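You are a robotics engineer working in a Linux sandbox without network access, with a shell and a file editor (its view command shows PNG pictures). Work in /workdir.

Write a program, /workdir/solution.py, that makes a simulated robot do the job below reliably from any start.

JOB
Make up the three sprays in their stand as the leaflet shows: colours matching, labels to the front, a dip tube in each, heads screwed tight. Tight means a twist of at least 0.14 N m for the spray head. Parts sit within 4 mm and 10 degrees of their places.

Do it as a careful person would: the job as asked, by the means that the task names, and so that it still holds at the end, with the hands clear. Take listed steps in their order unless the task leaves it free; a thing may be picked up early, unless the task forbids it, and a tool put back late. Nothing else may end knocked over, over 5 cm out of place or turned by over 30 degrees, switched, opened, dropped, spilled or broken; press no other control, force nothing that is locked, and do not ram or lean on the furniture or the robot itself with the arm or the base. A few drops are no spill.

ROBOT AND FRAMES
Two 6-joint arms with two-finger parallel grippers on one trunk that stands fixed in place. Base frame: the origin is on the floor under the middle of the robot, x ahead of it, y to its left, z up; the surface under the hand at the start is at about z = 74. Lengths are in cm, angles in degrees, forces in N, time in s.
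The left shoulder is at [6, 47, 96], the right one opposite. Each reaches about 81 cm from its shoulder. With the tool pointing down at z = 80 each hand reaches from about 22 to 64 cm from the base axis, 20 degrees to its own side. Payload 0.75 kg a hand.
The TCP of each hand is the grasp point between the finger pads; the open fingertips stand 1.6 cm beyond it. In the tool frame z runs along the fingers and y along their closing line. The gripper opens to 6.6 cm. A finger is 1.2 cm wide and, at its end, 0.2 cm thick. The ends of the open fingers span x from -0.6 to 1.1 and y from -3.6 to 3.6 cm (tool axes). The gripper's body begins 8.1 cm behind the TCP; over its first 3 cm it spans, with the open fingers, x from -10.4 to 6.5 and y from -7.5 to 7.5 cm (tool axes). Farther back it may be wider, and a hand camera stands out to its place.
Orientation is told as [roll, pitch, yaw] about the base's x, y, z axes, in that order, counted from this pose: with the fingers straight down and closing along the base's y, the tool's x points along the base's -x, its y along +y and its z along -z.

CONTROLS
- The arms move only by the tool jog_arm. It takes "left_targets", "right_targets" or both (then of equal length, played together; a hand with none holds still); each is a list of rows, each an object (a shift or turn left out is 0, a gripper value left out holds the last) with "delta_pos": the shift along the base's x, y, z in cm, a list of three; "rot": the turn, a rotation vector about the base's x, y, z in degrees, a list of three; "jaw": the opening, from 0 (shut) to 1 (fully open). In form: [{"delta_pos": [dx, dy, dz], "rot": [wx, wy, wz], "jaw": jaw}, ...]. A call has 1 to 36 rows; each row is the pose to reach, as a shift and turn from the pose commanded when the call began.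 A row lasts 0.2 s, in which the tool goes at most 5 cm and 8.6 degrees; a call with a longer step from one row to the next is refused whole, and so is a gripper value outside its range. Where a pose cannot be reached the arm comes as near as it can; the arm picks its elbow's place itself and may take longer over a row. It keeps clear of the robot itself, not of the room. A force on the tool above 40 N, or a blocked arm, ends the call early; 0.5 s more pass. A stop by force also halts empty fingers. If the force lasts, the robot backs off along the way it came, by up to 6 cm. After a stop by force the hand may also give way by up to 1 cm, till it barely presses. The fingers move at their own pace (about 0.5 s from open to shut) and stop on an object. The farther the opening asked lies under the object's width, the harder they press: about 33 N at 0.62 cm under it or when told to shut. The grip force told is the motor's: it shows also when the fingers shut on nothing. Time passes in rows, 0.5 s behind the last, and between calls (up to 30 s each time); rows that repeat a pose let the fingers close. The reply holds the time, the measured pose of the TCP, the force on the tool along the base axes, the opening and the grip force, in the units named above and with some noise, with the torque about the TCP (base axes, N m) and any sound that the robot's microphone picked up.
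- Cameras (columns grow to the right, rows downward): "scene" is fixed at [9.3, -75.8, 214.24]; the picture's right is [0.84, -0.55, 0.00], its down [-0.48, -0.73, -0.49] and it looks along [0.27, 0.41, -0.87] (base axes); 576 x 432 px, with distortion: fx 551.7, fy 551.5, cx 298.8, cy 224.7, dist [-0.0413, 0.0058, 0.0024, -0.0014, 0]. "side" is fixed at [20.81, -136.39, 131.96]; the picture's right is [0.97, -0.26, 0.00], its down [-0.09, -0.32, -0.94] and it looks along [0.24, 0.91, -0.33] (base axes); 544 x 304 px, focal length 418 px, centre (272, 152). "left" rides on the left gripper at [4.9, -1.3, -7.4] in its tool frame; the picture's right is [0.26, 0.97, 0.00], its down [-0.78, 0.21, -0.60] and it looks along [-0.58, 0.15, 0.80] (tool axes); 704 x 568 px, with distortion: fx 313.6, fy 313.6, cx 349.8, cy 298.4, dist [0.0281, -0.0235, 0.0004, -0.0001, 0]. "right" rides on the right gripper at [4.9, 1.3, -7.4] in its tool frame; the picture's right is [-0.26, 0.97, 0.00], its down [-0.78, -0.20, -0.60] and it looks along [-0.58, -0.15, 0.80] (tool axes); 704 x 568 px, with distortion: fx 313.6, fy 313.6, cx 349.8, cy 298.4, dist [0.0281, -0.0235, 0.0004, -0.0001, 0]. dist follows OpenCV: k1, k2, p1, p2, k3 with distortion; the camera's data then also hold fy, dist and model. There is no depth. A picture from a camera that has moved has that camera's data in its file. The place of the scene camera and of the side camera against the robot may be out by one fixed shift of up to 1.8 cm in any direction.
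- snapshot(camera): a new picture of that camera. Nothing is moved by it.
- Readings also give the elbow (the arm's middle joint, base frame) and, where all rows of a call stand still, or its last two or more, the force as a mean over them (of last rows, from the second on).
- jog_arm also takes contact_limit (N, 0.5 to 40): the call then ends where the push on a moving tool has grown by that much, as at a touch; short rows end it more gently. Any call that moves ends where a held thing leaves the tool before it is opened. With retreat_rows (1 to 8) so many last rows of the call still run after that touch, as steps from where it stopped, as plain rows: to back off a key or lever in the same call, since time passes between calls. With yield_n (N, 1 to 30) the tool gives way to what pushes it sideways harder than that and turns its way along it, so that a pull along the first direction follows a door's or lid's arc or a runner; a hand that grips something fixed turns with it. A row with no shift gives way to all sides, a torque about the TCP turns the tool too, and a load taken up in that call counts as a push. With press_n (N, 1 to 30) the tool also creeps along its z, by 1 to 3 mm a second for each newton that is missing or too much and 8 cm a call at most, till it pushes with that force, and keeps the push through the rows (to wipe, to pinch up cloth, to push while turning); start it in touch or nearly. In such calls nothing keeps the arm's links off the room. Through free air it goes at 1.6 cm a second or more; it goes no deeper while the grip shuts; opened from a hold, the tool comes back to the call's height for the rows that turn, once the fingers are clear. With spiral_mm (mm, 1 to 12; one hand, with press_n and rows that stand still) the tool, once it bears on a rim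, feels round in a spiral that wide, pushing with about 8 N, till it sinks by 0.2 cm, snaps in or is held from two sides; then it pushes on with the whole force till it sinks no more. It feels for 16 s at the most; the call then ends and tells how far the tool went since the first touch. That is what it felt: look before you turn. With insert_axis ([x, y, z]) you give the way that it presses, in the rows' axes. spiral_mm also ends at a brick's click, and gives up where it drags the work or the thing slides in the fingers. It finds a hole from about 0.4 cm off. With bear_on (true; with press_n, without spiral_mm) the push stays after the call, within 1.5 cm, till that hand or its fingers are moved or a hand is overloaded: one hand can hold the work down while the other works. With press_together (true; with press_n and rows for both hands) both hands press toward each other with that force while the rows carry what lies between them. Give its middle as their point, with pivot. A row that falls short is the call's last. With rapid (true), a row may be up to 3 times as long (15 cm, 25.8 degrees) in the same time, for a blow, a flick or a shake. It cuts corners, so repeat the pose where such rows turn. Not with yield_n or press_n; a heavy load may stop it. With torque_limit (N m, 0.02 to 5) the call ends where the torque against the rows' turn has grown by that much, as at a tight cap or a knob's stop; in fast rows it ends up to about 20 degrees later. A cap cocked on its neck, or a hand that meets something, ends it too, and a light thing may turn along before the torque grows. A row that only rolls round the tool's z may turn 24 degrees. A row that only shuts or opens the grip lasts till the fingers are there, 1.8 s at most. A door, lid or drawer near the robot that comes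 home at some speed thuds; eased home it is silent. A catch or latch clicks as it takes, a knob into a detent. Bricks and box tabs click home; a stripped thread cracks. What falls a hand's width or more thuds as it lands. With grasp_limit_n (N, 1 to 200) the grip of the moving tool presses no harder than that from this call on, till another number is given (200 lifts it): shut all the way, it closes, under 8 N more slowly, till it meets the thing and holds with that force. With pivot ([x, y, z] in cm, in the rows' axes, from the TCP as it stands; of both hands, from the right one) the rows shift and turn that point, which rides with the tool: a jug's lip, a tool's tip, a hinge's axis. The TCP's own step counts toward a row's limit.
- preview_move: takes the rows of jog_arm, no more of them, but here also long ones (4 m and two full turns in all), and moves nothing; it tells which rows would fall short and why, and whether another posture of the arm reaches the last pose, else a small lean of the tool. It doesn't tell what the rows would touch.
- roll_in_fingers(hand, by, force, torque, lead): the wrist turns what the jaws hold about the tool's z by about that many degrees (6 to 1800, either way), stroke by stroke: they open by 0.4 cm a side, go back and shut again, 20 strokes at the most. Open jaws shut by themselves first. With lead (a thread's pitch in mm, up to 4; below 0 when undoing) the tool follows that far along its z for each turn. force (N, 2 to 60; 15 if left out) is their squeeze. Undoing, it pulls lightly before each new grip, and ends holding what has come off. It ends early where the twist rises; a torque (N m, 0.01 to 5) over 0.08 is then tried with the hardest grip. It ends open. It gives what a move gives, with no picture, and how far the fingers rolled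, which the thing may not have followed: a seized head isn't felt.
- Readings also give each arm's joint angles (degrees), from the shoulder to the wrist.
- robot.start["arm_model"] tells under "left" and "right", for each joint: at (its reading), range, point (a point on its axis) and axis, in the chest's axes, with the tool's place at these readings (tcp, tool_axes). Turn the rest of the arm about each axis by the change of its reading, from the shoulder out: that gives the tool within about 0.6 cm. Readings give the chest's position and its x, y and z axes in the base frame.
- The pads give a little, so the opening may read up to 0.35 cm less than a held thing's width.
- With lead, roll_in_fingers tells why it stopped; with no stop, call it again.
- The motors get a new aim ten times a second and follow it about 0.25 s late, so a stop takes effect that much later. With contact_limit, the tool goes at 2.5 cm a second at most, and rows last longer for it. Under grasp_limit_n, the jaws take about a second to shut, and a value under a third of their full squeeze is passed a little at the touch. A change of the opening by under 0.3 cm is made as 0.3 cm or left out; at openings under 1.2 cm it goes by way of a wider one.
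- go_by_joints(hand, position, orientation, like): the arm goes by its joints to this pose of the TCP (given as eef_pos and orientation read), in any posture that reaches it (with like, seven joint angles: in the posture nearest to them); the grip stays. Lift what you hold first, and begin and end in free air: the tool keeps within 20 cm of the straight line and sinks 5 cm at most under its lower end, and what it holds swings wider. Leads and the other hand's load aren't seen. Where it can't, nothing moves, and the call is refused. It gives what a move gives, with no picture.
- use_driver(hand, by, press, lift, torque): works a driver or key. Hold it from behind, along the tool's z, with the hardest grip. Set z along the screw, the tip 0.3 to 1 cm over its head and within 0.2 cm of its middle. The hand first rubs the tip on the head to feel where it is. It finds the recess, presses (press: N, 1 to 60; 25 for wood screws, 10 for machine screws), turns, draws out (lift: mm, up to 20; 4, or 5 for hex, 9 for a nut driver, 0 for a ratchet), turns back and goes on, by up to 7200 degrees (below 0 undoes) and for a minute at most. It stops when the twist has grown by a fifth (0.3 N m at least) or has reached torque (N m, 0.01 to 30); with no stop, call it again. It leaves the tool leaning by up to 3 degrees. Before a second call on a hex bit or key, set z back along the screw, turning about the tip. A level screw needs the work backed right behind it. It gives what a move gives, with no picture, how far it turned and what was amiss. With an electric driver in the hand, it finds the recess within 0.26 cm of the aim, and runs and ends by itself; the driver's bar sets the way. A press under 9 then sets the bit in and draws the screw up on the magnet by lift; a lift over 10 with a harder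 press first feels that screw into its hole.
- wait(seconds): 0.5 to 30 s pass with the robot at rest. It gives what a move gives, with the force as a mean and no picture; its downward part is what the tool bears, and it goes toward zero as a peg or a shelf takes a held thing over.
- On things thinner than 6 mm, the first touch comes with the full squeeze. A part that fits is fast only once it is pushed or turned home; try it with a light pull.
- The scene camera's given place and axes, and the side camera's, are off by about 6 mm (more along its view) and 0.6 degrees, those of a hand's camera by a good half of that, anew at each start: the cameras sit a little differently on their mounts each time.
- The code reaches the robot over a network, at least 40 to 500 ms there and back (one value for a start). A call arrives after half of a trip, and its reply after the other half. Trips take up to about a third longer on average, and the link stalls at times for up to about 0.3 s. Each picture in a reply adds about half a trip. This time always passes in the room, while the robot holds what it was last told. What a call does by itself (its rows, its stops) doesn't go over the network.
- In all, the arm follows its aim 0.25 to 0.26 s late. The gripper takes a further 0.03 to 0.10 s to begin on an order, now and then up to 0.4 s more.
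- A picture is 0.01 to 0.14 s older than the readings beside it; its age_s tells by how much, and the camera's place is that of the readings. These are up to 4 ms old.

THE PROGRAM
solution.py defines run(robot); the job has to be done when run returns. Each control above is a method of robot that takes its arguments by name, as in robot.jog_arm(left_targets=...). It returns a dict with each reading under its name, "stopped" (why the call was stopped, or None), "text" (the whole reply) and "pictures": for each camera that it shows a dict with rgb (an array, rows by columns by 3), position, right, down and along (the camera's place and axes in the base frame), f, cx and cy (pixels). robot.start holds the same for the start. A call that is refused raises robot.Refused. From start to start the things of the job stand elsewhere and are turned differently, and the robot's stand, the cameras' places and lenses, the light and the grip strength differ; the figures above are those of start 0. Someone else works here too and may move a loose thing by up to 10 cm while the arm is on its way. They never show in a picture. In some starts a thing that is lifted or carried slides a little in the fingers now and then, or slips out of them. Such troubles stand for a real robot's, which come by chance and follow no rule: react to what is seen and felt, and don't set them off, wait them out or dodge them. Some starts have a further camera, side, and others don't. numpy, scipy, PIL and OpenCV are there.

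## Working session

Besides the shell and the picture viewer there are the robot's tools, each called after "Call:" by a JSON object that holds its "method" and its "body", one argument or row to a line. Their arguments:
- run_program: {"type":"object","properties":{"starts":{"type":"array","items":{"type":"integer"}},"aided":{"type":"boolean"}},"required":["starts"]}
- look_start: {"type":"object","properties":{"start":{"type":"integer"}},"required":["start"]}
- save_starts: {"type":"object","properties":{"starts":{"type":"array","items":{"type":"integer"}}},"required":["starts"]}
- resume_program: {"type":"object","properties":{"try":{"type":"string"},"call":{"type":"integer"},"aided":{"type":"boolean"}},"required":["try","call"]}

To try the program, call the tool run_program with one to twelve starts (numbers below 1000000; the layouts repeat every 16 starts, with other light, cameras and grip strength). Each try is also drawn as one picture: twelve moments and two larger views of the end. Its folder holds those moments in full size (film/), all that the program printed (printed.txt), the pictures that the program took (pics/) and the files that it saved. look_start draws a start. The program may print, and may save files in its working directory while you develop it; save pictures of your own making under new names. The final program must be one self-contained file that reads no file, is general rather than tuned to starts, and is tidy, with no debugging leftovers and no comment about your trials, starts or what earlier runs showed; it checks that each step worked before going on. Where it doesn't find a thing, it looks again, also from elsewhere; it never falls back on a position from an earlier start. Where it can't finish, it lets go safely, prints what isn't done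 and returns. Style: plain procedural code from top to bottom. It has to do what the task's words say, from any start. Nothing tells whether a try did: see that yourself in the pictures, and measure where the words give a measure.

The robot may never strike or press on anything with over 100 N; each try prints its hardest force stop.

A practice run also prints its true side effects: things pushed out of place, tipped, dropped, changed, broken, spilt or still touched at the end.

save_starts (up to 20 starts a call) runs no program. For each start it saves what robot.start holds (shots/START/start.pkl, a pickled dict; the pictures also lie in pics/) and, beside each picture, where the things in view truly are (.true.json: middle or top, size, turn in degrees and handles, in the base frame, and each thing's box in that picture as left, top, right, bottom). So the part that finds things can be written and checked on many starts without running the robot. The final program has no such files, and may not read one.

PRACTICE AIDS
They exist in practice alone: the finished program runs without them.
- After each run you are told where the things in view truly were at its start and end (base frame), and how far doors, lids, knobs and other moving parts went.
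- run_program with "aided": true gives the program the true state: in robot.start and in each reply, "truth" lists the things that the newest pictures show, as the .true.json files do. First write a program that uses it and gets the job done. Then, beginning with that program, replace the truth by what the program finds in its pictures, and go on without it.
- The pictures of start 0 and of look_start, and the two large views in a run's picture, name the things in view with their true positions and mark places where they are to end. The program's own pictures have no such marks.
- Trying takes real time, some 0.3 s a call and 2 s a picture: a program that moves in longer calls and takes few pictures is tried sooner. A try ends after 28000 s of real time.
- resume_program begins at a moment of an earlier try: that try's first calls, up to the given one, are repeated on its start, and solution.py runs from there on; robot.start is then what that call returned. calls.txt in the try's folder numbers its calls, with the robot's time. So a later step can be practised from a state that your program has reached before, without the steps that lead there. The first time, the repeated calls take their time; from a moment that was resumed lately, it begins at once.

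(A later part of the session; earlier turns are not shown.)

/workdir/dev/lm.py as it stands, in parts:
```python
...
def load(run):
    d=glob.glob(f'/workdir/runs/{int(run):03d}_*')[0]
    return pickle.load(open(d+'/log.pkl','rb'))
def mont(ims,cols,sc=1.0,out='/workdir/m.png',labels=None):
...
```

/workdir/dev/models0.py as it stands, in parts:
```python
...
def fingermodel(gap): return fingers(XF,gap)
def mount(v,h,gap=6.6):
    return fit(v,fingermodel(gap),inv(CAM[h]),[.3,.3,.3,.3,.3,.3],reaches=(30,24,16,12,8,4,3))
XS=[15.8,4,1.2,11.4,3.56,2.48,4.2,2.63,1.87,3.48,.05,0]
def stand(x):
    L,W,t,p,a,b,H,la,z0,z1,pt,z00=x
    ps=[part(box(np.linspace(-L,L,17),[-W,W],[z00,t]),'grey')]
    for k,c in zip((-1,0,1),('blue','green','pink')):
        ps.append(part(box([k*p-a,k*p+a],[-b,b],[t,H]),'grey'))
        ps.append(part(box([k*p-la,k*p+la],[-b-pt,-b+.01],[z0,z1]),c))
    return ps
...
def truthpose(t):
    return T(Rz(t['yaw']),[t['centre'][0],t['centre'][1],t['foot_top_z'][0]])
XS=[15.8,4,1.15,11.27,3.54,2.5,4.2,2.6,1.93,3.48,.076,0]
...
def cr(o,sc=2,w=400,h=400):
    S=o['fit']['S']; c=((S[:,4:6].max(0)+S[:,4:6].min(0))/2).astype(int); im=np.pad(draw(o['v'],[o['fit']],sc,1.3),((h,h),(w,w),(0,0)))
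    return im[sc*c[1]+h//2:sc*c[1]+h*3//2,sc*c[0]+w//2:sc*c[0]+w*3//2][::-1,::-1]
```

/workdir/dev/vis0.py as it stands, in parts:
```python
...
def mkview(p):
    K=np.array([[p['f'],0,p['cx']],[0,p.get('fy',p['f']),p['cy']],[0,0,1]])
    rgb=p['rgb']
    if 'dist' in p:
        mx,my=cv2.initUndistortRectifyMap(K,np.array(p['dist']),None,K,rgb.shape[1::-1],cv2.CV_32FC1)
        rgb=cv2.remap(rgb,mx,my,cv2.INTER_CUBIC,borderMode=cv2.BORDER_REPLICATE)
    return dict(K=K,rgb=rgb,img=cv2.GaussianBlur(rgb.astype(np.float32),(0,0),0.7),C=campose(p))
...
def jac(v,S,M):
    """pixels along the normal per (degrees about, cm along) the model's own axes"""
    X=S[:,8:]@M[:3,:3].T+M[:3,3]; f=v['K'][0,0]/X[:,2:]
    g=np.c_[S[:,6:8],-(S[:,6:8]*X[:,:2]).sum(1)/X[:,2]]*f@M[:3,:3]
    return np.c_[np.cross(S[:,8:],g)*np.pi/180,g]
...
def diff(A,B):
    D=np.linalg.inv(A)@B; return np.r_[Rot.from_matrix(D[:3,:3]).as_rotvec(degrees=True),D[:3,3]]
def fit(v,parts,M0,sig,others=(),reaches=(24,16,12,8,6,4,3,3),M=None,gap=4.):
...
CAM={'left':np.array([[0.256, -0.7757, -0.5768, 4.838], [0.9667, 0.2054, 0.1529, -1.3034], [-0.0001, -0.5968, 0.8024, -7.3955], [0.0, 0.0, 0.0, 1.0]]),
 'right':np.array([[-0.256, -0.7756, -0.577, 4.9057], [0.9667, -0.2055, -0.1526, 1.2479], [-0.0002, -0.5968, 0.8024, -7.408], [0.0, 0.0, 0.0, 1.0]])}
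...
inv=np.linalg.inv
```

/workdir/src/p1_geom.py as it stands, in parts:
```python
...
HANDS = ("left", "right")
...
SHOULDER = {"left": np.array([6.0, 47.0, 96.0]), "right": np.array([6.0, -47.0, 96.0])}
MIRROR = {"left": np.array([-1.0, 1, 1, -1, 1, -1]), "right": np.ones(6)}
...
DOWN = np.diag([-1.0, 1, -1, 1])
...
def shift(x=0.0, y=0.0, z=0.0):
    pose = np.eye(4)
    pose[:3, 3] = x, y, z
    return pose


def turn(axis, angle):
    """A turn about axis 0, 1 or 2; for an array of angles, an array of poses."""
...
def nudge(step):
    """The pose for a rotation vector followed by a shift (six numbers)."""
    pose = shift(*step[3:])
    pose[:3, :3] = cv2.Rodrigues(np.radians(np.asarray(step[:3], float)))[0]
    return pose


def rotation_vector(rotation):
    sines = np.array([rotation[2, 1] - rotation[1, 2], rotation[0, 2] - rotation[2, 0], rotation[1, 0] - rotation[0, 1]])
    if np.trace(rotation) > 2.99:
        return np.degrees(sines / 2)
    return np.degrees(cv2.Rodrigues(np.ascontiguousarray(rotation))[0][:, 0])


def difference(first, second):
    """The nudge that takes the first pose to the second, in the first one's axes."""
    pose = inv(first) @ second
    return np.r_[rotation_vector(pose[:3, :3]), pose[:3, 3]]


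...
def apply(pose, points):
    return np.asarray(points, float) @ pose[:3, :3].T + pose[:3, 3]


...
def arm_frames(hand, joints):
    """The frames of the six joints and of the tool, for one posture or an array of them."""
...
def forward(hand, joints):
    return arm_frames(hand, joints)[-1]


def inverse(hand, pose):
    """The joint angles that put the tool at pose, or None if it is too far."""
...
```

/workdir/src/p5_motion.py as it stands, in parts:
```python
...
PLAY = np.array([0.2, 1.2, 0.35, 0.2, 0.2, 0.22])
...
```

```bash
cd /workdir; cat > dev/a2.py <<'E'
import pickle,numpy as np,re
exec(open('src/p1_geom.py').read())
np.set_printoptions(precision=2,suppress=True,linewidth=200)
for s in (1,2,4):
    L=pickle.load(open(f'runs/007_start{s}/log.pkl','rb'))
    st=pickle.load(open(f'shots/{s}/start.pkl','rb'))
    for h in HANDS:
        print(s,h,st[h+'_orientation'],st[h+'_eef_pos'])
        for b in range(3):
            B=L[b*39:(b+1)*39]
            lag=np.array([l[2][h]-l[1][h] for l in B])
            up=lag[[6,7,8]].mean(0); dn=lag[[16,17,18,19,20]].mean(0)
            q=B[0][1][h]; c=(up+dn)/2
            A=forward(h,q); Bm=forward(h,q+c)
            print('   q',q.round(0),'mid',c,'play',abs(up-dn)/2,'rot',rotation_vector(Bm[:3,:3]@A[:3,:3].T),'pos',(Bm-A)[:3,3])
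E
python3 dev/a2.py
```

```text
1 left [-1.6, 1.4, 0.0] [30.51, 74.18, 108.08]
   q [40. 13. 89. -0. 79. 40.] mid [-0.45  0.95 -0.53  1.17  1.12 -0.65] play [0.14 1.06 0.5  0.23 0.24 0.01] rot [0.1  1.92 0.03] pos [-0.14  0.02 -0.41]
   q [43. 27. 70. -0. 83. 43.] mid [-0.34  1.39 -0.76  1.09  1.08 -0.5 ] play [0.13 1.25 0.24 0.33 0.14 0.07] rot [ 0.34  2.   -0.02] pos [-0.11 -0.02 -0.78]
   q [ 15. -15. 121.  -0.  73.  15.] mid [-0.57  0.71 -0.95  1.12  1.8  -0.91] play [0.2  0.94 0.4  0.22 0.23 0.12] rot [-0.66  1.78 -0.04] pos [-0.16 -0.07  0.15]
1 right [-0.7, 0.5, 0.0] [34.42, -8.33, 102.52]
   q [40. 13. 89.  0. 79. 40.] mid [-0.11  0.41 -0.5   0.13  1.2  -0.22] play [0.21 1.26 0.27 0.17 0.08 0.14] rot [-0.62  0.94  0.08] pos [-0.12 -0.14 -0.04]
   q [  5. -19. 129.   0.  70.   5.] mid [-0.35 -0.44 -0.9   0.4   2.03 -0.59] play [0.15 1.02 0.39 0.24 0.25 0.04] rot [0.33 0.73 0.11] pos [-0.24 -0.03  0.63]
   q [47. 38. 53.  0. 90. 47.] mid [-0.05  0.89 -0.47  0.08  0.87  0.01] play [0.14 1.32 0.15 0.24 0.07 0.06] rot [-0.9   0.94 -0.06] pos [-0.08 -0.12 -0.58]
2 left [0.8, 0.3, -0.1] [28.48, 5.72, 105.01]
   q [40. 13. 89. -0. 79. 40.] mid [-0.03  0.49 -0.55  0.14  1.04 -0.25] play [0.06 1.28 0.16 0.28 0.08 0.07] rot [ 0.52  0.84 -0.19] pos [-0.09  0.04 -0.07]
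   q [43. 27. 70. -0. 83. 43.] mid [-0.1   0.61 -0.29  0.16  0.9  -0.16] play [0.11 1.25 0.21 0.26 0.16 0.01] rot [ 0.71  1.01 -0.04] pos [-0.12  0.15 -0.37]
   q [ 15. -15. 121.  -0.  73.  15.] mid [-0.41 -0.23 -0.8   0.33  1.76 -0.62] play [0.26 1.01 0.38 0.19 0.22 0.21] rot [-0.12  0.79 -0.13] pos [-0.2   0.14  0.51]
2 right [-0.1, 0.7, 0.1] [41.32, -32.37, 103.65]
   q [40. 13. 89.  0. 79. 40.] mid [-0.06  0.67 -0.3   0.1   0.66 -0.18] play [0.2  1.1  0.27 0.2  0.14 0.21] rot [-0.59  0.85  0.11] pos [-0.05 -0.05 -0.34]
   q [  5. -19. 129.   0.  70.   5.] mid [-0.37 -0.07 -0.44  0.35  1.12 -0.68] play [0.03 0.82 0.27 0.21 0.1  0.08] rot [0.28 0.63 0.2 ] pos [-0.16 -0.05  0.25]
   q [47. 38. 53.  0. 90. 47.] mid [-0.04  0.99 -0.16  0.08  0.5  -0.15] play [0.09 1.2  0.01 0.22 0.1  0.1 ] rot [-0.92  0.96  0.12] pos [-0.08 -0.1  -0.83]
4 left [-1.3, 0.8, 0.0] [25.15, 77.83, 102.26]
   q [40. 13. 89. -0. 79. 40.] mid [-0.39  0.95 -0.46  0.65  0.98 -0.48] play [0.17 1.16 0.4  0.19 0.22 0.01] rot [0.45 1.54 0.03] pos [-0.04  0.11 -0.45]
   q [43. 27. 70. -0. 83. 43.] mid [-0.33  1.11 -0.3   0.59  0.79 -0.35] play [0.14 1.19 0.42 0.23 0.27 0.06] rot [0.64 1.58 0.06] pos [-0.06  0.16 -0.78]
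   q [ 15. -15. 121.  -0.  73.  15.] mid [-0.51  0.42 -0.71  0.52  1.47 -0.71] play [0.1  0.99 0.36 0.22 0.2  0.06] rot [-0.19  1.27 -0.06] pos [-0.13  0.1   0.16]
4 right [-0.8, 0.6, 0.0] [35.37, -1.39, 98.47]
   q [40. 13. 89.  0. 79. 40.] mid [-0.09  0.5  -1.28  0.18  1.8  -0.23] play [0.13 1.23 0.29 0.24 0.18 0.03] rot [-0.52  0.9   0.11] pos [-0.02 -0.03  0.29]
   q [  5. -19. 129.   0.  70.   5.] mid [-0.36 -0.48 -1.37  0.55  2.54 -0.57] play [0.14 1.03 0.33 0.21 0.22 0.03] rot [0.47 0.72 0.04] pos [-0.18  0.02  0.88]
   q [47. 38. 53.  0. 90. 47.] mid [-0.04  0.83 -1.32  0.17  1.64 -0.15] play [0.11 1.36 0.2  0.27 0.19 0.  ] rot [-0.73  0.91  0.11] pos [-0.09 -0.07 -0.07]
```

```bash
cd /workdir; cat > dev/a2.py <<'E'
import pickle,numpy as np,re
from scipy.optimize import least_squares
exec(open('src/p1_geom.py').read())
np.set_printoptions(precision=2,suppress=True,linewidth=200)
D=[];S0=[]
for s in (1,2,4):
    L=pickle.load(open(f'runs/007_start{s}/log.pkl','rb'))
    st=pickle.load(open(f'shots/{s}/start.pkl','rb'))
    for h in HANDS:
        S0.append((h,np.array(st[h+'_joint angles'])[[0,1,3,4,5,6]],st[h+'_eef_pos']))
        for b in range(3):
            B=L[b*39:(b+1)*39]
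            lag=np.array([l[2][h]-l[1][h] for l in B])
            up=lag[[6,7,8]].mean(0); dn=lag[[16,17,18,19,20]].mean(0)
            D.append((len(S0)-1,h,B[0][1][h],(up+dn)/2))
def sag(x,h,q):
    F=arm_frames(h,q); r=lambda i: norm((F[i][:3,3]-SHOULDER[h])[:2])
    return np.array([0,x[0]*r(4)/50+x[3],x[1]*(r(4)-r(2))/30,0,x[2],0])
def res(x):
    out=[]
    for k,h,q,c in D:
        A=forward(h,q); e=x[4+6*k:10+6*k]; A[:3,:3]=nudge([*e[:3],0,0,0])[:3,:3]@A[:3,:3]; A[:3,3]+=e[3:]
        out.append(inverse(h,A)+sag(x,h,q)-q-c)
    return np.r_[np.concatenate(out),x[2]*.3,x[3]*.3]
r=least_squares(res,np.zeros(40)); print(r.x[:4],np.std(r.fun)); print(r.x[4:].reshape(6,6))
for k,(h,q,p) in enumerate(S0):
    A=shift(*p)@DOWN; e=r.x[4+6*k:10+6*k]; A[:3,:3]=nudge([*e[:3],0,0,0])[:3,:3]@A[:3,:3]; A[:3,3]+=e[3:]
    print(q-inverse(h,A)-sag(r.x,h,q))
E
python3 dev/a2.py; head -c 1200 runs/008_start1/calls.txt
```

```text
[ 1.68  0.02  0.28 -0.22] 0.055691483981200544
[[-0.87  0.75 -0.02 -0.06 -0.07  0.48]
 [ 0.42 -0.24  0.08 -0.1  -0.03  0.88]
 [-0.43 -0.26 -0.13 -0.08  0.07  0.85]
 [ 0.36 -0.27  0.16 -0.02 -0.02  0.54]
 [-0.5   0.34 -0.01 -0.03  0.07  0.46]
 [ 0.48 -0.24  0.11 -0.04  0.01  1.19]]
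[ 0.06 -0.13 -0.11 -0.03 -0.06 -0.02]
[-0.03 -0.18 -0.16 -0.05  0.02 -0.06]
[ 0.02 -0.17 -0.26 -0.08  0.06 -0.04]
[ 0.04 -0.22 -0.08 -0.03  0.02  0.01]
[ 0.03 -0.28 -0.05  0.03  0.01  0.04]
[-0.04 -0.11 -0.29  0.04  0.13 -0.04]
1 0.1 s snapshot
2 0.3 s snapshot
3 2.4 s jog_arm
4 5.6 s jog_arm
5 5.7 s snapshot
6 9.8 s jog_arm
7 9.9 s snapshot
8 12.0 s jog_arm
9 12.1 s snapshot
10 16.3 s jog_arm
11 16.4 s snapshot
12 17.2 s jog_arm
13 17.3 s snapshot
14 18.2 s jog_arm
15 18.3 s snapshot
16 22.1 s jog_arm
17 22.1 s snapshot
18 25.9 s jog_arm
19 26.0 s snapshot
20 33.4 s jog_arm
21 33.5 s snapshot
22 34.6 s jog_arm
23 34.7 s snapshot
24 36.9 s jog_arm
25 37.0 s snapshot
26 39.8 s jog_arm
27 40.0 s snapshot
28 44.2 s jog_arm
29 44.3 s snapshot
30 45.1 s jog_arm
31 45.2 s snapshot
32 46.1 s jog_arm
33 46.2 s snapshot
34 52.3 s jog_arm
35 52.4 s snapshot
36 56.1 s jog_arm
37 56.2 s snapshot
38 58.0 s jog_arm
39 58.0 s snapshot
40 59.2 s jog_arm
41 59.3 s snapshot
42 60.4 s jog_arm
43 60.5 s snapshot
44 62.6 s jog_arm
45 62.7 s snapshot
46 68.4 s jog_arm
47 68.5 s snapshot
48 71.0 s jog_arm
49 72.3 s jog_arm
50 72.5 s snapshot
51 73.9 s jog_arm
52 74.0 s snapshot
53 75.5 s jog_arm
54 75.6 s snapshot
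55 77.0 s jog_arm
56 77.2 s snapshot
57 78.6 s jog_arm
58 78.7 s snapshot
59 80.0 s jog_arm
60 80.1 s snapshot
61 81.7 s jog_arm
62 86.6 s jog_arm
63 86.7 s snapshot
64 94.6 s jog_arm
65 96.5 s jog_arm
66 96.5 s snaps
```

```bash
cd /workdir; cat > dev/a3.py <<'E'
import pickle,numpy as np,re,glob
from scipy.optimize import least_squares
exec(open('src/p1_geom.py').read())
np.set_printoptions(precision=2,suppress=True,linewidth=200)
SAG=np.array([0.0, 0.5, -0.5, 0.0, 0.0, 0.0])
D=[]
Q=lambda l,h: np.array(l['read'][h+'_joint angles'])[[0,1,3,4,5,6]]
for d in glob.glob('runs/008_*'):
    L=pickle.load(open(d+'/log.pkl','rb'))
    ms=[np.array(m.split(),float) for m in re.findall(r'miss \[([^\]]*)\]',open(d+'/printed.txt').read())]
    far=[i for i,l in enumerate(L) if l['tag']=='far']; assert len(far)==len(ms)
    for n,(i,m) in enumerate(zip(far,ms)):
        if n==14: continue
        h=L[i]['cam']; D.append((h,Q(L[i-1],h),L[i-1]['slack'][h],Q(L[i],h)-m,L[i]['slack'][h],Q(L[i],h)))
def grav(h,q,p):
    F=arm_frames(h,q); return np.array([np.cross(p-F[i][:3,3],[0,0,-1])@F[i][:3,k] for i,k in enumerate((2,1,1,0,1,0))])*MIRROR[h]
def sag(x,h,q):
    F=arm_frames(h,q); g=grav(h,q,apply(F[6],[x[0],0,x[1]])); e=grav(h,q,F[2][:3,3])
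    return g*np.array([0,x[2]/50,x[3]/30,x[4]/10,x[5]/10,x[6]/10])+np.array([0,x[7]+x[9]*e[1]/30,0,0,x[8],0])
def res(x):
    out=[]
    for h,q0,s0,g,s1,q1 in D:
        c0=forward(h,q0-sag(x,h,q0)-s0); a0=forward(h,q0-SAG-s0); a1=forward(h,g-SAG-s1)
        c=np.eye(4); c[:3,:3]=a1[:3,:3]@a0[:3,:3].T@c0[:3,:3]; c[:3,3]=(c0+a1-a0)[:3,3]
        m=forward(h,q1-sag(x,h,q1)-s1)
        out+= [*rotation_vector(m[:3,:3]@c[:3,:3].T),*(2*(m-c)[:3,3])]
    return np.array(out)
r=least_squares(lambda x:np.r_[res(x),(x[:2]-[-1,-12])*.1,x[2:]*.1],np.array([-1,-12,1.5,0,0,0,0,0,0,0.]),loss='soft_l1',f_scale=.5); print(r.x,res(r.x).reshape(-1,6).std(0),np.median(abs(res(r.x).reshape(-1,6)),0))
print(np.sqrt(np.diag(inv(r.jac.T@r.jac)))*.35)
R=res(r.x).reshape(-1,6)
for k in np.argsort(-norm(R,axis=1))[:6]: print(R[k],D[k][1],D[k][3],D[k][5])
E
python3 dev/a3.py
cat > dev/a4.py <<'E'
import sys,pickle,glob; sys.path.insert(0,'dev')
from models0 import *
from lm import *
np.set_printoptions(precision=2,suppress=True,linewidth=200)
out=[]
for d in sorted(glob.glob('runs/008_*')):
    L=pickle.load(open(d+'/log.pkl','rb'))
    F={}
    for h in('left','right'):
        fs=[mount(mkview(l['pic']),h) for l in L if l['cam']==h and l['tag']=='far']
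        fs=[f for f in fs if f['share']>.5]; fs.sort(key=lambda f:-f['good'])
        ds=np.array([diff(inv(CAM[h]),f['M']) for f in fs[:6]]); F[h]=inv(CAM[h])@nudge(ds.mean(0)); print(d,h,len(fs),ds.mean(0),ds.std(0))
    t=[t for l in L for t in l['truth'] if t['name']=='spray stand'][0]; W=truthpose(t)
    for i,l in enumerate(L):
        if l['tag'] not in('far','small'): continue
        v=mkview(l['pic']); oth=[(fingermodel(6.6),F[l['cam']])]
        best=None
        for a,b in[(0,0),(4,0),(-4,0),(0,4),(0,-4)]:
            M0=T(rv([a,b,0]))@inv(v['C'])@W
            f=fit(v,stand(XS),M0,[5,5,5,2,2,2],oth,reaches=(40,30,24,16,12,8,6,4,3))
            if best is None or f['good']>best['good']: best=f
            if best['share']>.7: break
        f=best
        out.append(dict(run=d,i=i,h=l['cam'],tag=l['tag'],q=q6(l['read'],l['cam']),slack=l['slack'][l['cam']],M=f['M'],info=f['info'],share=f['share'],good=f['good'],W=W,F=F[l['cam']]))
    print(np.array([o['share'] for o in out if o['run']==d]))
pickle.dump(out,open('dev/err.pkl','wb'))
E
time python3 dev/a4.py
```

```text
[ -0.25 -15.96   2.27  -0.03   1.46   0.61  -1.22  -0.61   0.09   0.09] [0.33 0.32 0.27 0.28 0.24 0.67] [0.2  0.22 0.21 0.17 0.15 0.28]
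[0.31 2.51 1.07 0.1  0.93 0.55 2.77 0.64 0.09 0.65]
[ 0.93  0.77 -0.26 -0.5  -0.77  4.54] [ 48.1  52.   28.1   1.9  91.1 128.9] [ 59.29  49.82  37.18 -19.6   97.75  14.46] [ 58.2  55.7  20.6 -17.3 110.3  10.2]
[-0.66  1.2   0.22  0.11  0.31 -2.91] [  64.3   37.4   43.8  -23.4   92.3 -123. ] [ 48.92  46.56  35.42  -0.52  85.36 129.1 ] [ 48.1  52.   28.1   1.9  91.1 128.9]
[-0.59 -0.56  0.29  0.09 -0.37 -1.83] [45.  11.6 87.2 14.3 59.2 26.7] [  50.88   21.32   64.15    1.63   70.22 -138.08] [  51.    23.8   62.     1.5   72.4 -137.9]
[ 0.72  0.81 -0.13 -0.6   0.37 -1.22] [ 60.9  24.   65.7 -17.1  70.7  77.3] [ 44.04  31.17  66.07   8.53  71.64 -48.07] [ 43.4  32.9  64.2  10.1  75.6 -48.4]
[ 0.89  0.4  -0.11 -0.39  0.38 -1.36] [ 40.5  30.9  70.2   2.7  62.9 -71.2] [ 60.16  21.09  71.37 -16.26  64.51  77.63] [ 60.7  24.   67.1 -17.   70.2  77.2]
[ 0.18 -0.25  0.8   0.32  0.02 -1.48] [45.  11.5 87.4 14.4 59.3 26.4] [  30.19   26.6    55.54   30.52   96.77 -134.71] [  30.2   29.6   52.3   30.3   99.5 -133.3]
runs/008_start1 left 14 [ 0.2  -0.03 -0.05  0.2  -0.17 -0.15] [0.01 0.01 0.02 0.   0.   0.  ]
runs/008_start1 right 14 [ 0.15 -0.1  -0.02  0.16 -0.15  0.25] [0.   0.01 0.01 0.   0.   0.  ]
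[0.86 0.86 0.89 0.9  0.9  0.92 0.88 0.89 0.93 0.76 0.93 0.93 0.92 0.94 0.89 0.88 0.9  0.85 0.87 0.91 0.96 0.77 0.79 0.78 0.7  0.79 0.75 0.78 0.54 0.62 0.54 0.83 0.89 0.74 0.7  0.66 0.76 0.82 0.78
 0.8  0.79 0.71 0.78]
runs/008_start12 left 14 [ 0.12  0.   -0.14  0.29 -0.35 -0.24] [0.01 0.01 0.   0.   0.   0.  ]
runs/008_start12 right 13 [ 0.11 -0.09 -0.15 -0.52 -0.1   0.45] [0.   0.01 0.01 0.   0.   0.  ]
[0.85 0.95 0.91 0.92 0.91 0.91 0.81 0.91 0.91 0.9  0.8  0.91 0.79 0.77 0.77 0.96 0.92 0.92 0.92 0.93 0.85 0.87 0.92 0.96 0.88 0.89 0.9  0.98 0.78 0.96 0.97 0.97 0.75 0.97 0.95 0.91 0.95 0.92 0.98
 0.93 0.93 0.93 0.89 0.87]
runs/008_start15 left 14 [-0.12  0.19  0.06 -0.1  -0.17  0.07] [0.01 0.01 0.01 0.   0.   0.  ]
runs/008_start15 right 14 [ 0.06 -0.09  0.08 -0.08  0.15  0.28] [0.   0.01 0.   0.   0.   0.  ]
[0.91 0.76 0.97 0.96 0.97 0.94 0.92 0.92 0.92 0.94 0.8  0.95 0.82 0.82 0.81 0.82 0.79 0.92 0.92 0.92 0.89 0.91 0.97 0.81 0.97 0.96 0.95 0.96 0.96 0.95 0.95 0.95 0.93 0.92 0.77 0.97 0.96 0.91 0.92
 0.9  0.86 0.98]
runs/008_start2 left 12 [ 0.25 -0.12 -0.38 -0.37 -0.11 -0.34] [0.01 0.01 0.01 0.   0.   0.  ]
runs/008_start2 right 14 [ 0.08  0.08  0.13  0.28 -0.06  0.09] [0.01 0.   0.01 0.   0.   0.01]
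[0.92 0.94 0.91 0.9  0.91 0.89 0.65 0.89 0.9  0.89 0.73 0.82 0.93 0.85 0.93 0.95 0.77 0.78 0.79 0.73 0.73 0.64 0.73 0.95 0.8  0.73 0.79 0.77 0.87 0.93 0.91 0.92 0.88 0.9  0.82 0.84 0.83 0.86 0.75
 0.89 0.9  0.88 0.91 0.93]
runs/008_start7 left 13 [-0.01  0.17  0.19  0.11 -0.26  0.26] [0.01 0.01 0.01 0.   0.   0.  ]
runs/008_start7 right 14 [-0.    0.11  0.18  0.31  0.26  0.03] [0.01 0.01 0.   0.   0.   0.  ]
[0.84 0.78 0.96 0.97 0.96 0.96 0.94 0.98 0.96 0.99 0.82 0.91 0.75 0.75 0.76 0.93 0.81 0.84 0.82 0.85 0.76 0.84 0.93 0.84 0.93 0.94 0.94 0.79 0.78 0.94 0.92 0.95 0.93 0.87 0.9  0.89 0.9  0.75 0.77
 0.96 0.95 0.95 0.95 0.95]
real	0m13.383s
user	0m14.466s
sys	0m0.499s
```

```bash
cd /workdir; cat > dev/a5.py <<'E'
import pickle,numpy as np,sys
from scipy.optimize import least_squares
exec(open('src/p1_geom.py').read())
np.set_printoptions(precision=2,suppress=True,linewidth=200)
O=[o for o in pickle.load(open('dev/err.pkl','rb')) if o['share']>.6]
runs=sorted({o['run'] for o in O}); PLAY=np.array([0.2, 1.2, 0.35, 0.2, 0.2, 0.22])
def grav(h,q,p):
    F=arm_frames(h,q); return np.array([np.cross(p-F[i][:3,3],[0,0,-1])@F[i][:3,k] for i,k in enumerate((2,1,1,0,1,0))])*MIRROR[h]
for o in O:
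    o['g']=grav(o['h'],o['q'],apply(forward(o['h'],o['q']),[-1,0,-12]))/np.array([1,50,30,10,10,1]); o['r']=runs.index(o['run']); o['a']=2*o['r']+HANDS.index(o['h'])
    o['L']=np.linalg.cholesky(inv(inv(o['info'])+np.diag([.15,.15,.15,.05,.05,.05])**2)).T
NG=20
def errs(x,mode):
    out=[]
    for o in O:
        a=x[NG+15+12*o['a']:][:12]; s=x[NG+3*o['r']:][:3]
        q=o['q']+a[:6]+x[:6]*o['g']+x[6:12]*o['slack']/PLAY+x[13:19]*(o['q']-[45,25,70,0,85,0])/90
        C=forward(o['h'],q)@nudge(a[6:])@inv(o['F']); W=shift(s[0],s[1])@o['W']@turn(2,s[2])
        M=o['M'].copy(); M[:3,3]*=1+x[12]/100
        out.append(o['L']@difference(M,inv(C)@W) if mode==0 else difference(C@o['F'],W@inv(M)@o['F']))
    return np.array(out)
for name,on in(('offsets',[12]),('+flex',[1,2,3,4,12]),('+flex+back',[1,2,3,4,6,7,8,9,10,11,12]),('all',[1,2,3,4,6,7,8,9,10,11,12,13,14,15,16,17,18])):
    sg=np.full(NG,1e-4); sg[on]=3
    sg=np.r_[sg,[.04,.04,.3]*5,([3]*6+[.2,.2,.2,.05,.05,.05])*10]
    r=least_squares(lambda x:np.r_[errs(x*sg,0).ravel(),x],np.zeros(len(sg)),loss='soft_l1',max_nfev=8); x=r.x*sg
    E=errs(x,1); print(name,'chi',errs(x,0).std(0),'err',E.std(0),'\n  glob',x[:NG]); print('  sd',(np.sqrt(np.diag(inv(r.jac.T@r.jac)))*sg)[:NG])
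    if name!='+flex': print(x[NG+15:].reshape(10,12))
E
time python3 dev/a5.py
```

```text
offsets chi [3.07 3.1  2.55 3.88 5.91 3.65] err [1.78 1.7  0.61 0.89 1.11 0.67] 
  glob [ 0.   -0.    0.   -0.    0.    0.    0.    0.   -0.   -0.   -0.   -0.   -0.69 -0.   -0.    0.    0.   -0.    0.   -0.  ]
  sd [0.  0.  0.  0.  0.  0.  0.  0.  0.  0.  0.  0.  0.1 0.  0.  0.  0.  0.  0.  0. ]
[[ 0.37 -0.2   0.42  0.34  0.81 -2.28 -0.01  0.    0.01  0.    0.   -0.  ]
 [-0.32 -0.4   0.05  1.67  0.59  1.28 -0.    0.    0.01  0.    0.   -0.  ]
 [-0.03 -0.04 -0.46  0.59 -1.01  1.95  0.    0.   -0.01  0.   -0.    0.  ]
 [-0.43 -0.23  0.27 -1.02  0.94  1.66  0.   -0.    0.01 -0.   -0.   -0.  ]
 [ 0.1  -0.11  0.34 -1.31  1.42 -1.15 -0.   -0.01  0.01 -0.    0.    0.  ]
 [ 0.38 -0.15  0.47 -3.84  0.55 -2.81 -0.   -0.   -0.01 -0.    0.    0.  ]
 [ 0.28 -0.33  0.11 -0.1   1.07 -2.15 -0.   -0.01  0.01 -0.    0.    0.  ]
 [-0.85 -0.64 -1.07 -2.73 -1.03  0.09  0.   -0.01  0.   -0.   -0.   -0.  ]
 [-0.59  0.06  0.38  0.2   0.52  2.64 -0.   -0.01 -0.01 -0.    0.   -0.  ]
 [ 1.27  0.26 -0.23 -0.13 -0.49 -2.81 -0.   -0.   -0.01 -0.    0.    0.  ]]
+flex chi [3.13 5.78 4.23 6.57 6.18 4.87] err [1.89 1.8  0.96 0.9  1.11 0.72] 
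  glob [ 0.   -0.27  0.07 -0.68  0.01  0.    0.    0.   -0.    0.   -0.   -0.   -0.86 -0.    0.   -0.    0.    0.    0.   -0.  ]
  sd [0.   0.15 0.46 0.13 0.22 0.   0.   0.   0.   0.   0.   0.   0.15 0.   0.   0.   0.   0.   0.   0.  ]
+flex+back chi [2.57 2.84 2.61 3.16 3.34 3.14] err [1.66 1.53 0.72 0.79 1.02 0.61] 
  glob [ 0.    0.15 -0.32 -0.44 -0.1   0.    0.02  0.01 -0.04  0.01 -0.01  0.04 -0.9  -0.    0.   -0.    0.   -0.    0.   -0.  ]
  sd [0.   0.12 0.39 0.09 0.18 0.   0.01 0.01 0.01 0.01 0.01 0.02 0.12 0.   0.   0.   0.   0.   0.   0.  ]
[[-0.54 -0.28  0.47  1.39  1.16 -4.17 -0.03  0.01  0.02  0.    0.   -0.  ]
 [-0.55 -0.48  0.35  1.99  0.6   1.06  0.01  0.01  0.    0.   -0.   -0.  ]
 [ 0.19 -0.02 -0.04  0.63 -0.98  1.97  0.01  0.   -0.01  0.   -0.   -0.  ]
 [ 0.26  0.09  0.1  -1.8   1.29  2.75 -0.   -0.01  0.01 -0.   -0.   -0.  ]
 [ 0.01  0.21  0.02 -1.15  1.82 -1.34 -0.01 -0.03  0.01 -0.    0.    0.  ]
 [ 1.34  0.53  0.27 -4.86  0.9  -3.72 -0.02 -0.   -0.02  0.    0.    0.  ]
 [ 0.12  0.15 -0.15 -0.42  1.3  -2.27 -0.01 -0.02  0.01 -0.    0.    0.  ]
 [ 0.27 -0.3  -0.63 -3.96 -1.15  1.49  0.01 -0.01  0.01 -0.   -0.   -0.  ]
 [ 0.12  0.15  0.15 -0.44  0.84  3.91 -0.   -0.02 -0.02 -0.    0.   -0.  ]
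 [ 0.47  0.37 -0.19  0.67 -0.33 -4.33 -0.02 -0.01 -0.02 -0.    0.   -0.  ]]
all chi [3.26 5.22 4.7  5.04 6.69 4.28] err [1.83 1.74 1.13 0.93 1.13 0.73] 
  glob [ 0.   -0.31  0.22 -0.47  0.24  0.   -0.03  0.01 -0.13  0.02 -0.14 -0.09 -0.84  0.15  0.08 -0.38  0.26 -0.36  0.08 -0.  ]
  sd [0.   0.6  0.59 0.4  0.33 0.   0.02 0.02 0.02 0.02 0.02 0.04 0.32 0.3  0.58 0.32 0.48 0.38 0.05 0.  ]
[[ 0.56 -0.03  0.35  0.17  0.53 -1.56 -0.    0.    0.01  0.    0.   -0.  ]
 [-0.08 -0.13  0.07  1.45  0.37  1.12  0.    0.    0.   -0.   -0.   -0.  ]
 [-0.1   0.05 -0.47  0.94 -0.96  1.3   0.    0.   -0.01  0.   -0.    0.  ]
 [-0.65 -0.04  0.29 -0.68  0.63  1.24  0.   -0.    0.01 -0.   -0.   -0.  ]
 [ 0.08  0.02  0.47 -1.21  0.99 -0.99 -0.   -0.01  0.   -0.   -0.   -0.  ]
 [-0.42 -0.1   0.38 -2.72  0.5  -1.56  0.   -0.   -0.01 -0.    0.   -0.  ]
 [ 0.39  0.06  0.36 -0.36  0.82 -1.41 -0.    0.    0.01  0.   -0.   -0.  ]
 [-1.14 -0.76 -1.2  -2.28 -1.05 -0.15  0.   -0.01 -0.   -0.   -0.   -0.  ]
 [-0.64  0.34  0.33  0.1   0.1   1.85  0.   -0.   -0.01 -0.    0.   -0.  ]
 [ 1.23  0.37 -0.21 -0.07 -0.57 -1.86 -0.   -0.   -0.01 -0.    0.    0.  ]]
real	1m36.994s
user	1m40.124s
sys	0m0.069s
```

```bash
cd /workdir; python3 - <<'E'
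s=open('dev/a5.py').read()
s=s[:s.index('for name,on')]+'''
N=NG+15+120
def lin(x):
    r0=errs(x,0); J=np.zeros((len(O),6,N))
    for k in range(NG+15): d=x.copy(); d[k]+=1e-3; J[:,:,k]=(errs(d,0)-r0)/1e-3
    for k in range(12):
        d=x.copy(); d[NG+15+k::12]+=1e-3; D=(errs(d,0)-r0)/1e-3
        for i,o in enumerate(O): J[i,:,NG+15+12*o['a']+k]=D[i]
    return r0,J
x0=np.zeros(N); r0,J=lin(x0)
for name,on in(('offsets',[12]),('offsets',[12]),('+flex',[1,2,3,4,12]),('+flex+back',[1,2,3,4,6,7,8,9,10,11,12]),('all',[1,2,3,4,6,7,8,9,10,11,12,13,14,15,16,17,18])):
    sg=np.full(NG,1e-4); sg[on]=3
    sg=np.r_[sg,[.04,.04,.3]*5,([3]*6+[.2,.2,.2,.05,.05,.05])*10]
    w=np.ones(len(O))
    for it in range(15):
        A=np.einsum('n,nij,nik->jk',w,J,J,optimize=True)+np.diag(sg**-2.); x=np.linalg.solve(A,-np.einsum('n,nij,ni->j',w,J,r0-J@x0))
        c=((r0+J@(x-x0))**2).sum(1); w=1/(1+(c/max(20,3*np.median(c)))**2)
    E=errs(x,1); g=w>.3; print(name,g.sum(),len(g),'chi',np.median(c),'err',E[g].std(0),'\\n  glob',x[:NG]); print('  sd  ',(np.sqrt(np.diag(inv(A))))[:NG])
    if not x0.any(): x0=x; r0,J=lin(x0); continue
    if name in('offsets','all'): print(x[NG+15:].reshape(10,12))
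for o,e,k in zip(O,E,g):
    if not k: print(o['run'],o['i'],'%.2f'%o['share'],e)
'''
open('dev/a5.py','w').write(s)
E
time python3 dev/a5.py
```

```text
offsets 197 215 chi 10.89794491217459 err [1.22 1.04 0.4  0.56 0.7  0.52] 
  glob [ 0.  -0.  -0.  -0.  -0.   0.   0.   0.  -0.  -0.   0.  -0.  -0.5 -0.  -0.   0.   0.  -0.   0.   0. ]
  sd   [0.   0.   0.   0.   0.   0.   0.   0.   0.   0.   0.   0.   0.05 0.   0.   0.   0.   0.   0.   0.  ]
offsets 197 215 chi 11.05737126983984 err [1.2  1.05 0.4  0.56 0.7  0.52] 
  glob [ 0.   -0.   -0.   -0.   -0.    0.    0.    0.   -0.   -0.    0.   -0.   -0.67 -0.   -0.    0.    0.    0.    0.    0.  ]
  sd   [0.   0.   0.   0.   0.   0.   0.   0.   0.   0.   0.   0.   0.05 0.   0.   0.   0.   0.   0.   0.  ]
[[-0.79 -0.05 -0.26  1.71  1.57 -4.32 -0.15  0.01  0.02  0.01  0.06  0.04]
 [-0.81 -0.65  0.43  2.49  0.25  0.93 -0.15  0.42  0.   -0.09 -0.01  0.04]
 [ 0.45 -0.17 -0.11  0.34 -1.21  2.08 -0.06  0.05 -0.01 -0.02 -0.04 -0.05]
 [ 0.27 -0.   -0.15 -1.88  1.4   2.92  0.04 -0.02  0.01 -0.07  0.01  0.09]
 [ 0.17  0.24 -0.25 -1.09  1.93 -0.93 -0.06 -0.23  0.   -0.03 -0.02  0.06]
 [ 1.23  0.73 -0.64 -4.56  1.67 -2.92 -0.15 -0.04 -0.01 -0.    0.04  0.08]
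 [-0.14 -0.09 -0.24  0.17  1.18 -1.88 -0.04 -0.21  0.01  0.01 -0.01  0.1 ]
 [ 2.92  0.18 -0.14 -6.91 -1.63  4.42 -0.18 -0.01  0.02 -0.07  0.08 -0.05]
 [-0.12  0.06  0.13 -0.33  0.66  3.51 -0.12 -0.14 -0.02 -0.05  0.02  0.05]
 [ 0.05  0.28 -0.39  0.92 -0.34 -4.37 -0.02 -0.01 -0.02 -0.04  0.11 -0.05]]
+flex 194 215 chi 9.942537719180683 err [1.14 1.01 0.38 0.54 0.65 0.5 ] 
  glob [ 0.   -0.43 -0.72 -0.23  0.04  0.    0.    0.   -0.   -0.    0.   -0.   -0.84 -0.    0.    0.    0.   -0.    0.    0.  ]
  sd   [0.   0.06 0.23 0.06 0.1  0.   0.   0.   0.   0.   0.   0.   0.07 0.   0.   0.   0.   0.   0.   0.  ]
+flex+back 195 215 chi 9.649914359365827 err [1.14 1.01 0.37 0.54 0.65 0.5 ] 
  glob [ 0.   -0.34 -1.   -0.19  0.18  0.   -0.   -0.01 -0.06 -0.01 -0.05 -0.04 -0.82 -0.    0.    0.    0.   -0.    0.    0.  ]
  sd   [0.   0.07 0.24 0.06 0.11 0.   0.01 0.01 0.01 0.01 0.01 0.01 0.07 0.   0.   0.   0.   0.   0.   0.  ]
all 195 215 chi 9.57441297300082 err [1.13 1.01 0.36 0.54 0.64 0.49] 
  glob [ 0.   -1.   -0.55 -0.44 -0.22  0.   -0.01 -0.   -0.06 -0.01 -0.05 -0.02 -1.07 -0.23  0.15 -0.34 -0.29 -0.47  0.04  0.  ]
  sd   [0.   0.37 0.35 0.18 0.16 0.   0.01 0.01 0.01 0.01 0.01 0.01 0.15 0.13 0.31 0.15 0.22 0.15 0.02 0.  ]
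[[-0.79  1.34 -0.05  1.76  1.61 -4.25 -0.16  0.07  0.02 -0.    0.04 -0.01]
 [-0.76  0.6   0.87  2.42  0.2   0.99 -0.11  0.36  0.   -0.08 -0.01  0.03]
 [ 0.43  1.24  0.12  0.38 -1.17  2.1  -0.08  0.08 -0.01 -0.02 -0.05 -0.11]
 [ 0.23  1.46 -0.01 -1.81  1.47  2.93  0.05 -0.08  0.01 -0.04  0.01  0.02]
 [ 0.21  1.71 -0.13 -1.1   2.01 -0.88 -0.04 -0.17  0.   -0.03  0.    0.01]
 [ 1.15  2.05 -0.39 -4.5   1.73 -3.   -0.13  0.02 -0.01 -0.    0.05  0.07]
 [-0.12  1.41 -0.13  0.21  1.21 -1.9  -0.05 -0.12  0.01 -0.01 -0.01  0.03]
 [ 2.78  1.47  0.25 -6.82 -1.63  4.36 -0.18  0.    0.02 -0.07  0.07 -0.07]
 [-0.09  1.59  0.2  -0.32  0.73  3.53 -0.17 -0.16 -0.02 -0.02 -0.   -0.04]
 [ 0.04  1.44  0.13  0.93 -0.43 -4.32 -0.01  0.01 -0.02 -0.02  0.1  -0.08]]
runs/008_start1 35 0.75 [-3.92  5.22 -1.29 -2.17 -1.57 -1.38]
runs/008_start1 41 0.89 [-0.14  0.06  0.36  0.05 -0.28 -1.09]
runs/008_start1 42 0.74 [ 6.98  5.17  0.8  -3.25  4.36 -0.43]
runs/008_start1 43 0.70 [ 7.59  4.78  0.23 -3.04  4.92 -0.3 ]
runs/008_start1 44 0.66 [ 7.49  5.98  0.82 -3.73  4.68 -0.31]
runs/008_start1 46 0.82 [-3.39  1.5  -0.23 -0.58 -2.35 -1.83]
runs/008_start1 47 0.78 [ 0.71  2.82 -0.4  -1.65  0.03 -1.59]
runs/008_start1 48 0.80 [ 0.89  3.58 -0.34 -2.18 -0.   -1.65]
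runs/008_start1 49 0.79 [ 1.18  2.75 -0.38 -1.64  0.24 -1.61]
runs/008_start1 50 0.71 [ 5.12  3.66  0.36 -1.19  2.73 -2.14]
runs/008_start12 9 0.81 [-2.21  3.63  0.31 -1.57 -1.02 -1.21]
runs/008_start15 3 0.91 [-1.33  3.15 -0.47 -1.72 -0.93  0.23]
runs/008_start15 25 0.97 [ 3.17 -1.94  0.69  0.93  1.28  0.91]
runs/008_start15 37 0.77 [-0.49 -0.7   0.85  0.46  0.27 -0.02]
runs/008_start2 24 0.64 [ 8.94  3.68  3.41 -1.6   5.24 -0.64]
runs/008_start2 25 0.73 [-0.58 -2.14 -0.44  1.04  0.16  0.28]
runs/008_start7 3 0.84 [-2.05  0.98  0.3  -0.7  -1.29 -0.96]
runs/008_start7 28 0.94 [ 3.85 -2.61  1.58  1.01  2.26  1.07]
runs/008_start7 31 0.78 [ 3.27  0.49  0.53 -0.26  1.84  0.2 ]
runs/008_start7 36 0.87 [ 2.81 -0.2  -0.16 -0.01  1.68 -0.82]
real	0m2.921s
user	0m3.259s
sys	0m0.158s
```

```bash
cd /workdir; cat > dev/a6.py <<'E'
import sys,pickle,glob; sys.path.insert(0,'dev')
from models0 import *
from lm import *
O=pickle.load(open('dev/err.pkl','rb')); ims=[]
for r,i in(('1',43),('1',48),('15',25),('7',28),('12',9),('2',24)):
    o=[o for o in O if o['run'].endswith('start'+r) and o['i']==i][0]; l=pickle.load(open(o['run']+'/log.pkl','rb'))[i]
    v=mkview(l['pic']); f=fit(v,stand(XS),o['M'],[5]*6,[(fingermodel(6.6),o['F'])],(3,))
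    ims.append(cr(dict(v=v,fit=f),2,900,560))
mont(ims,2)
E
python3 dev/a6.py
```

```text
(no output)
```

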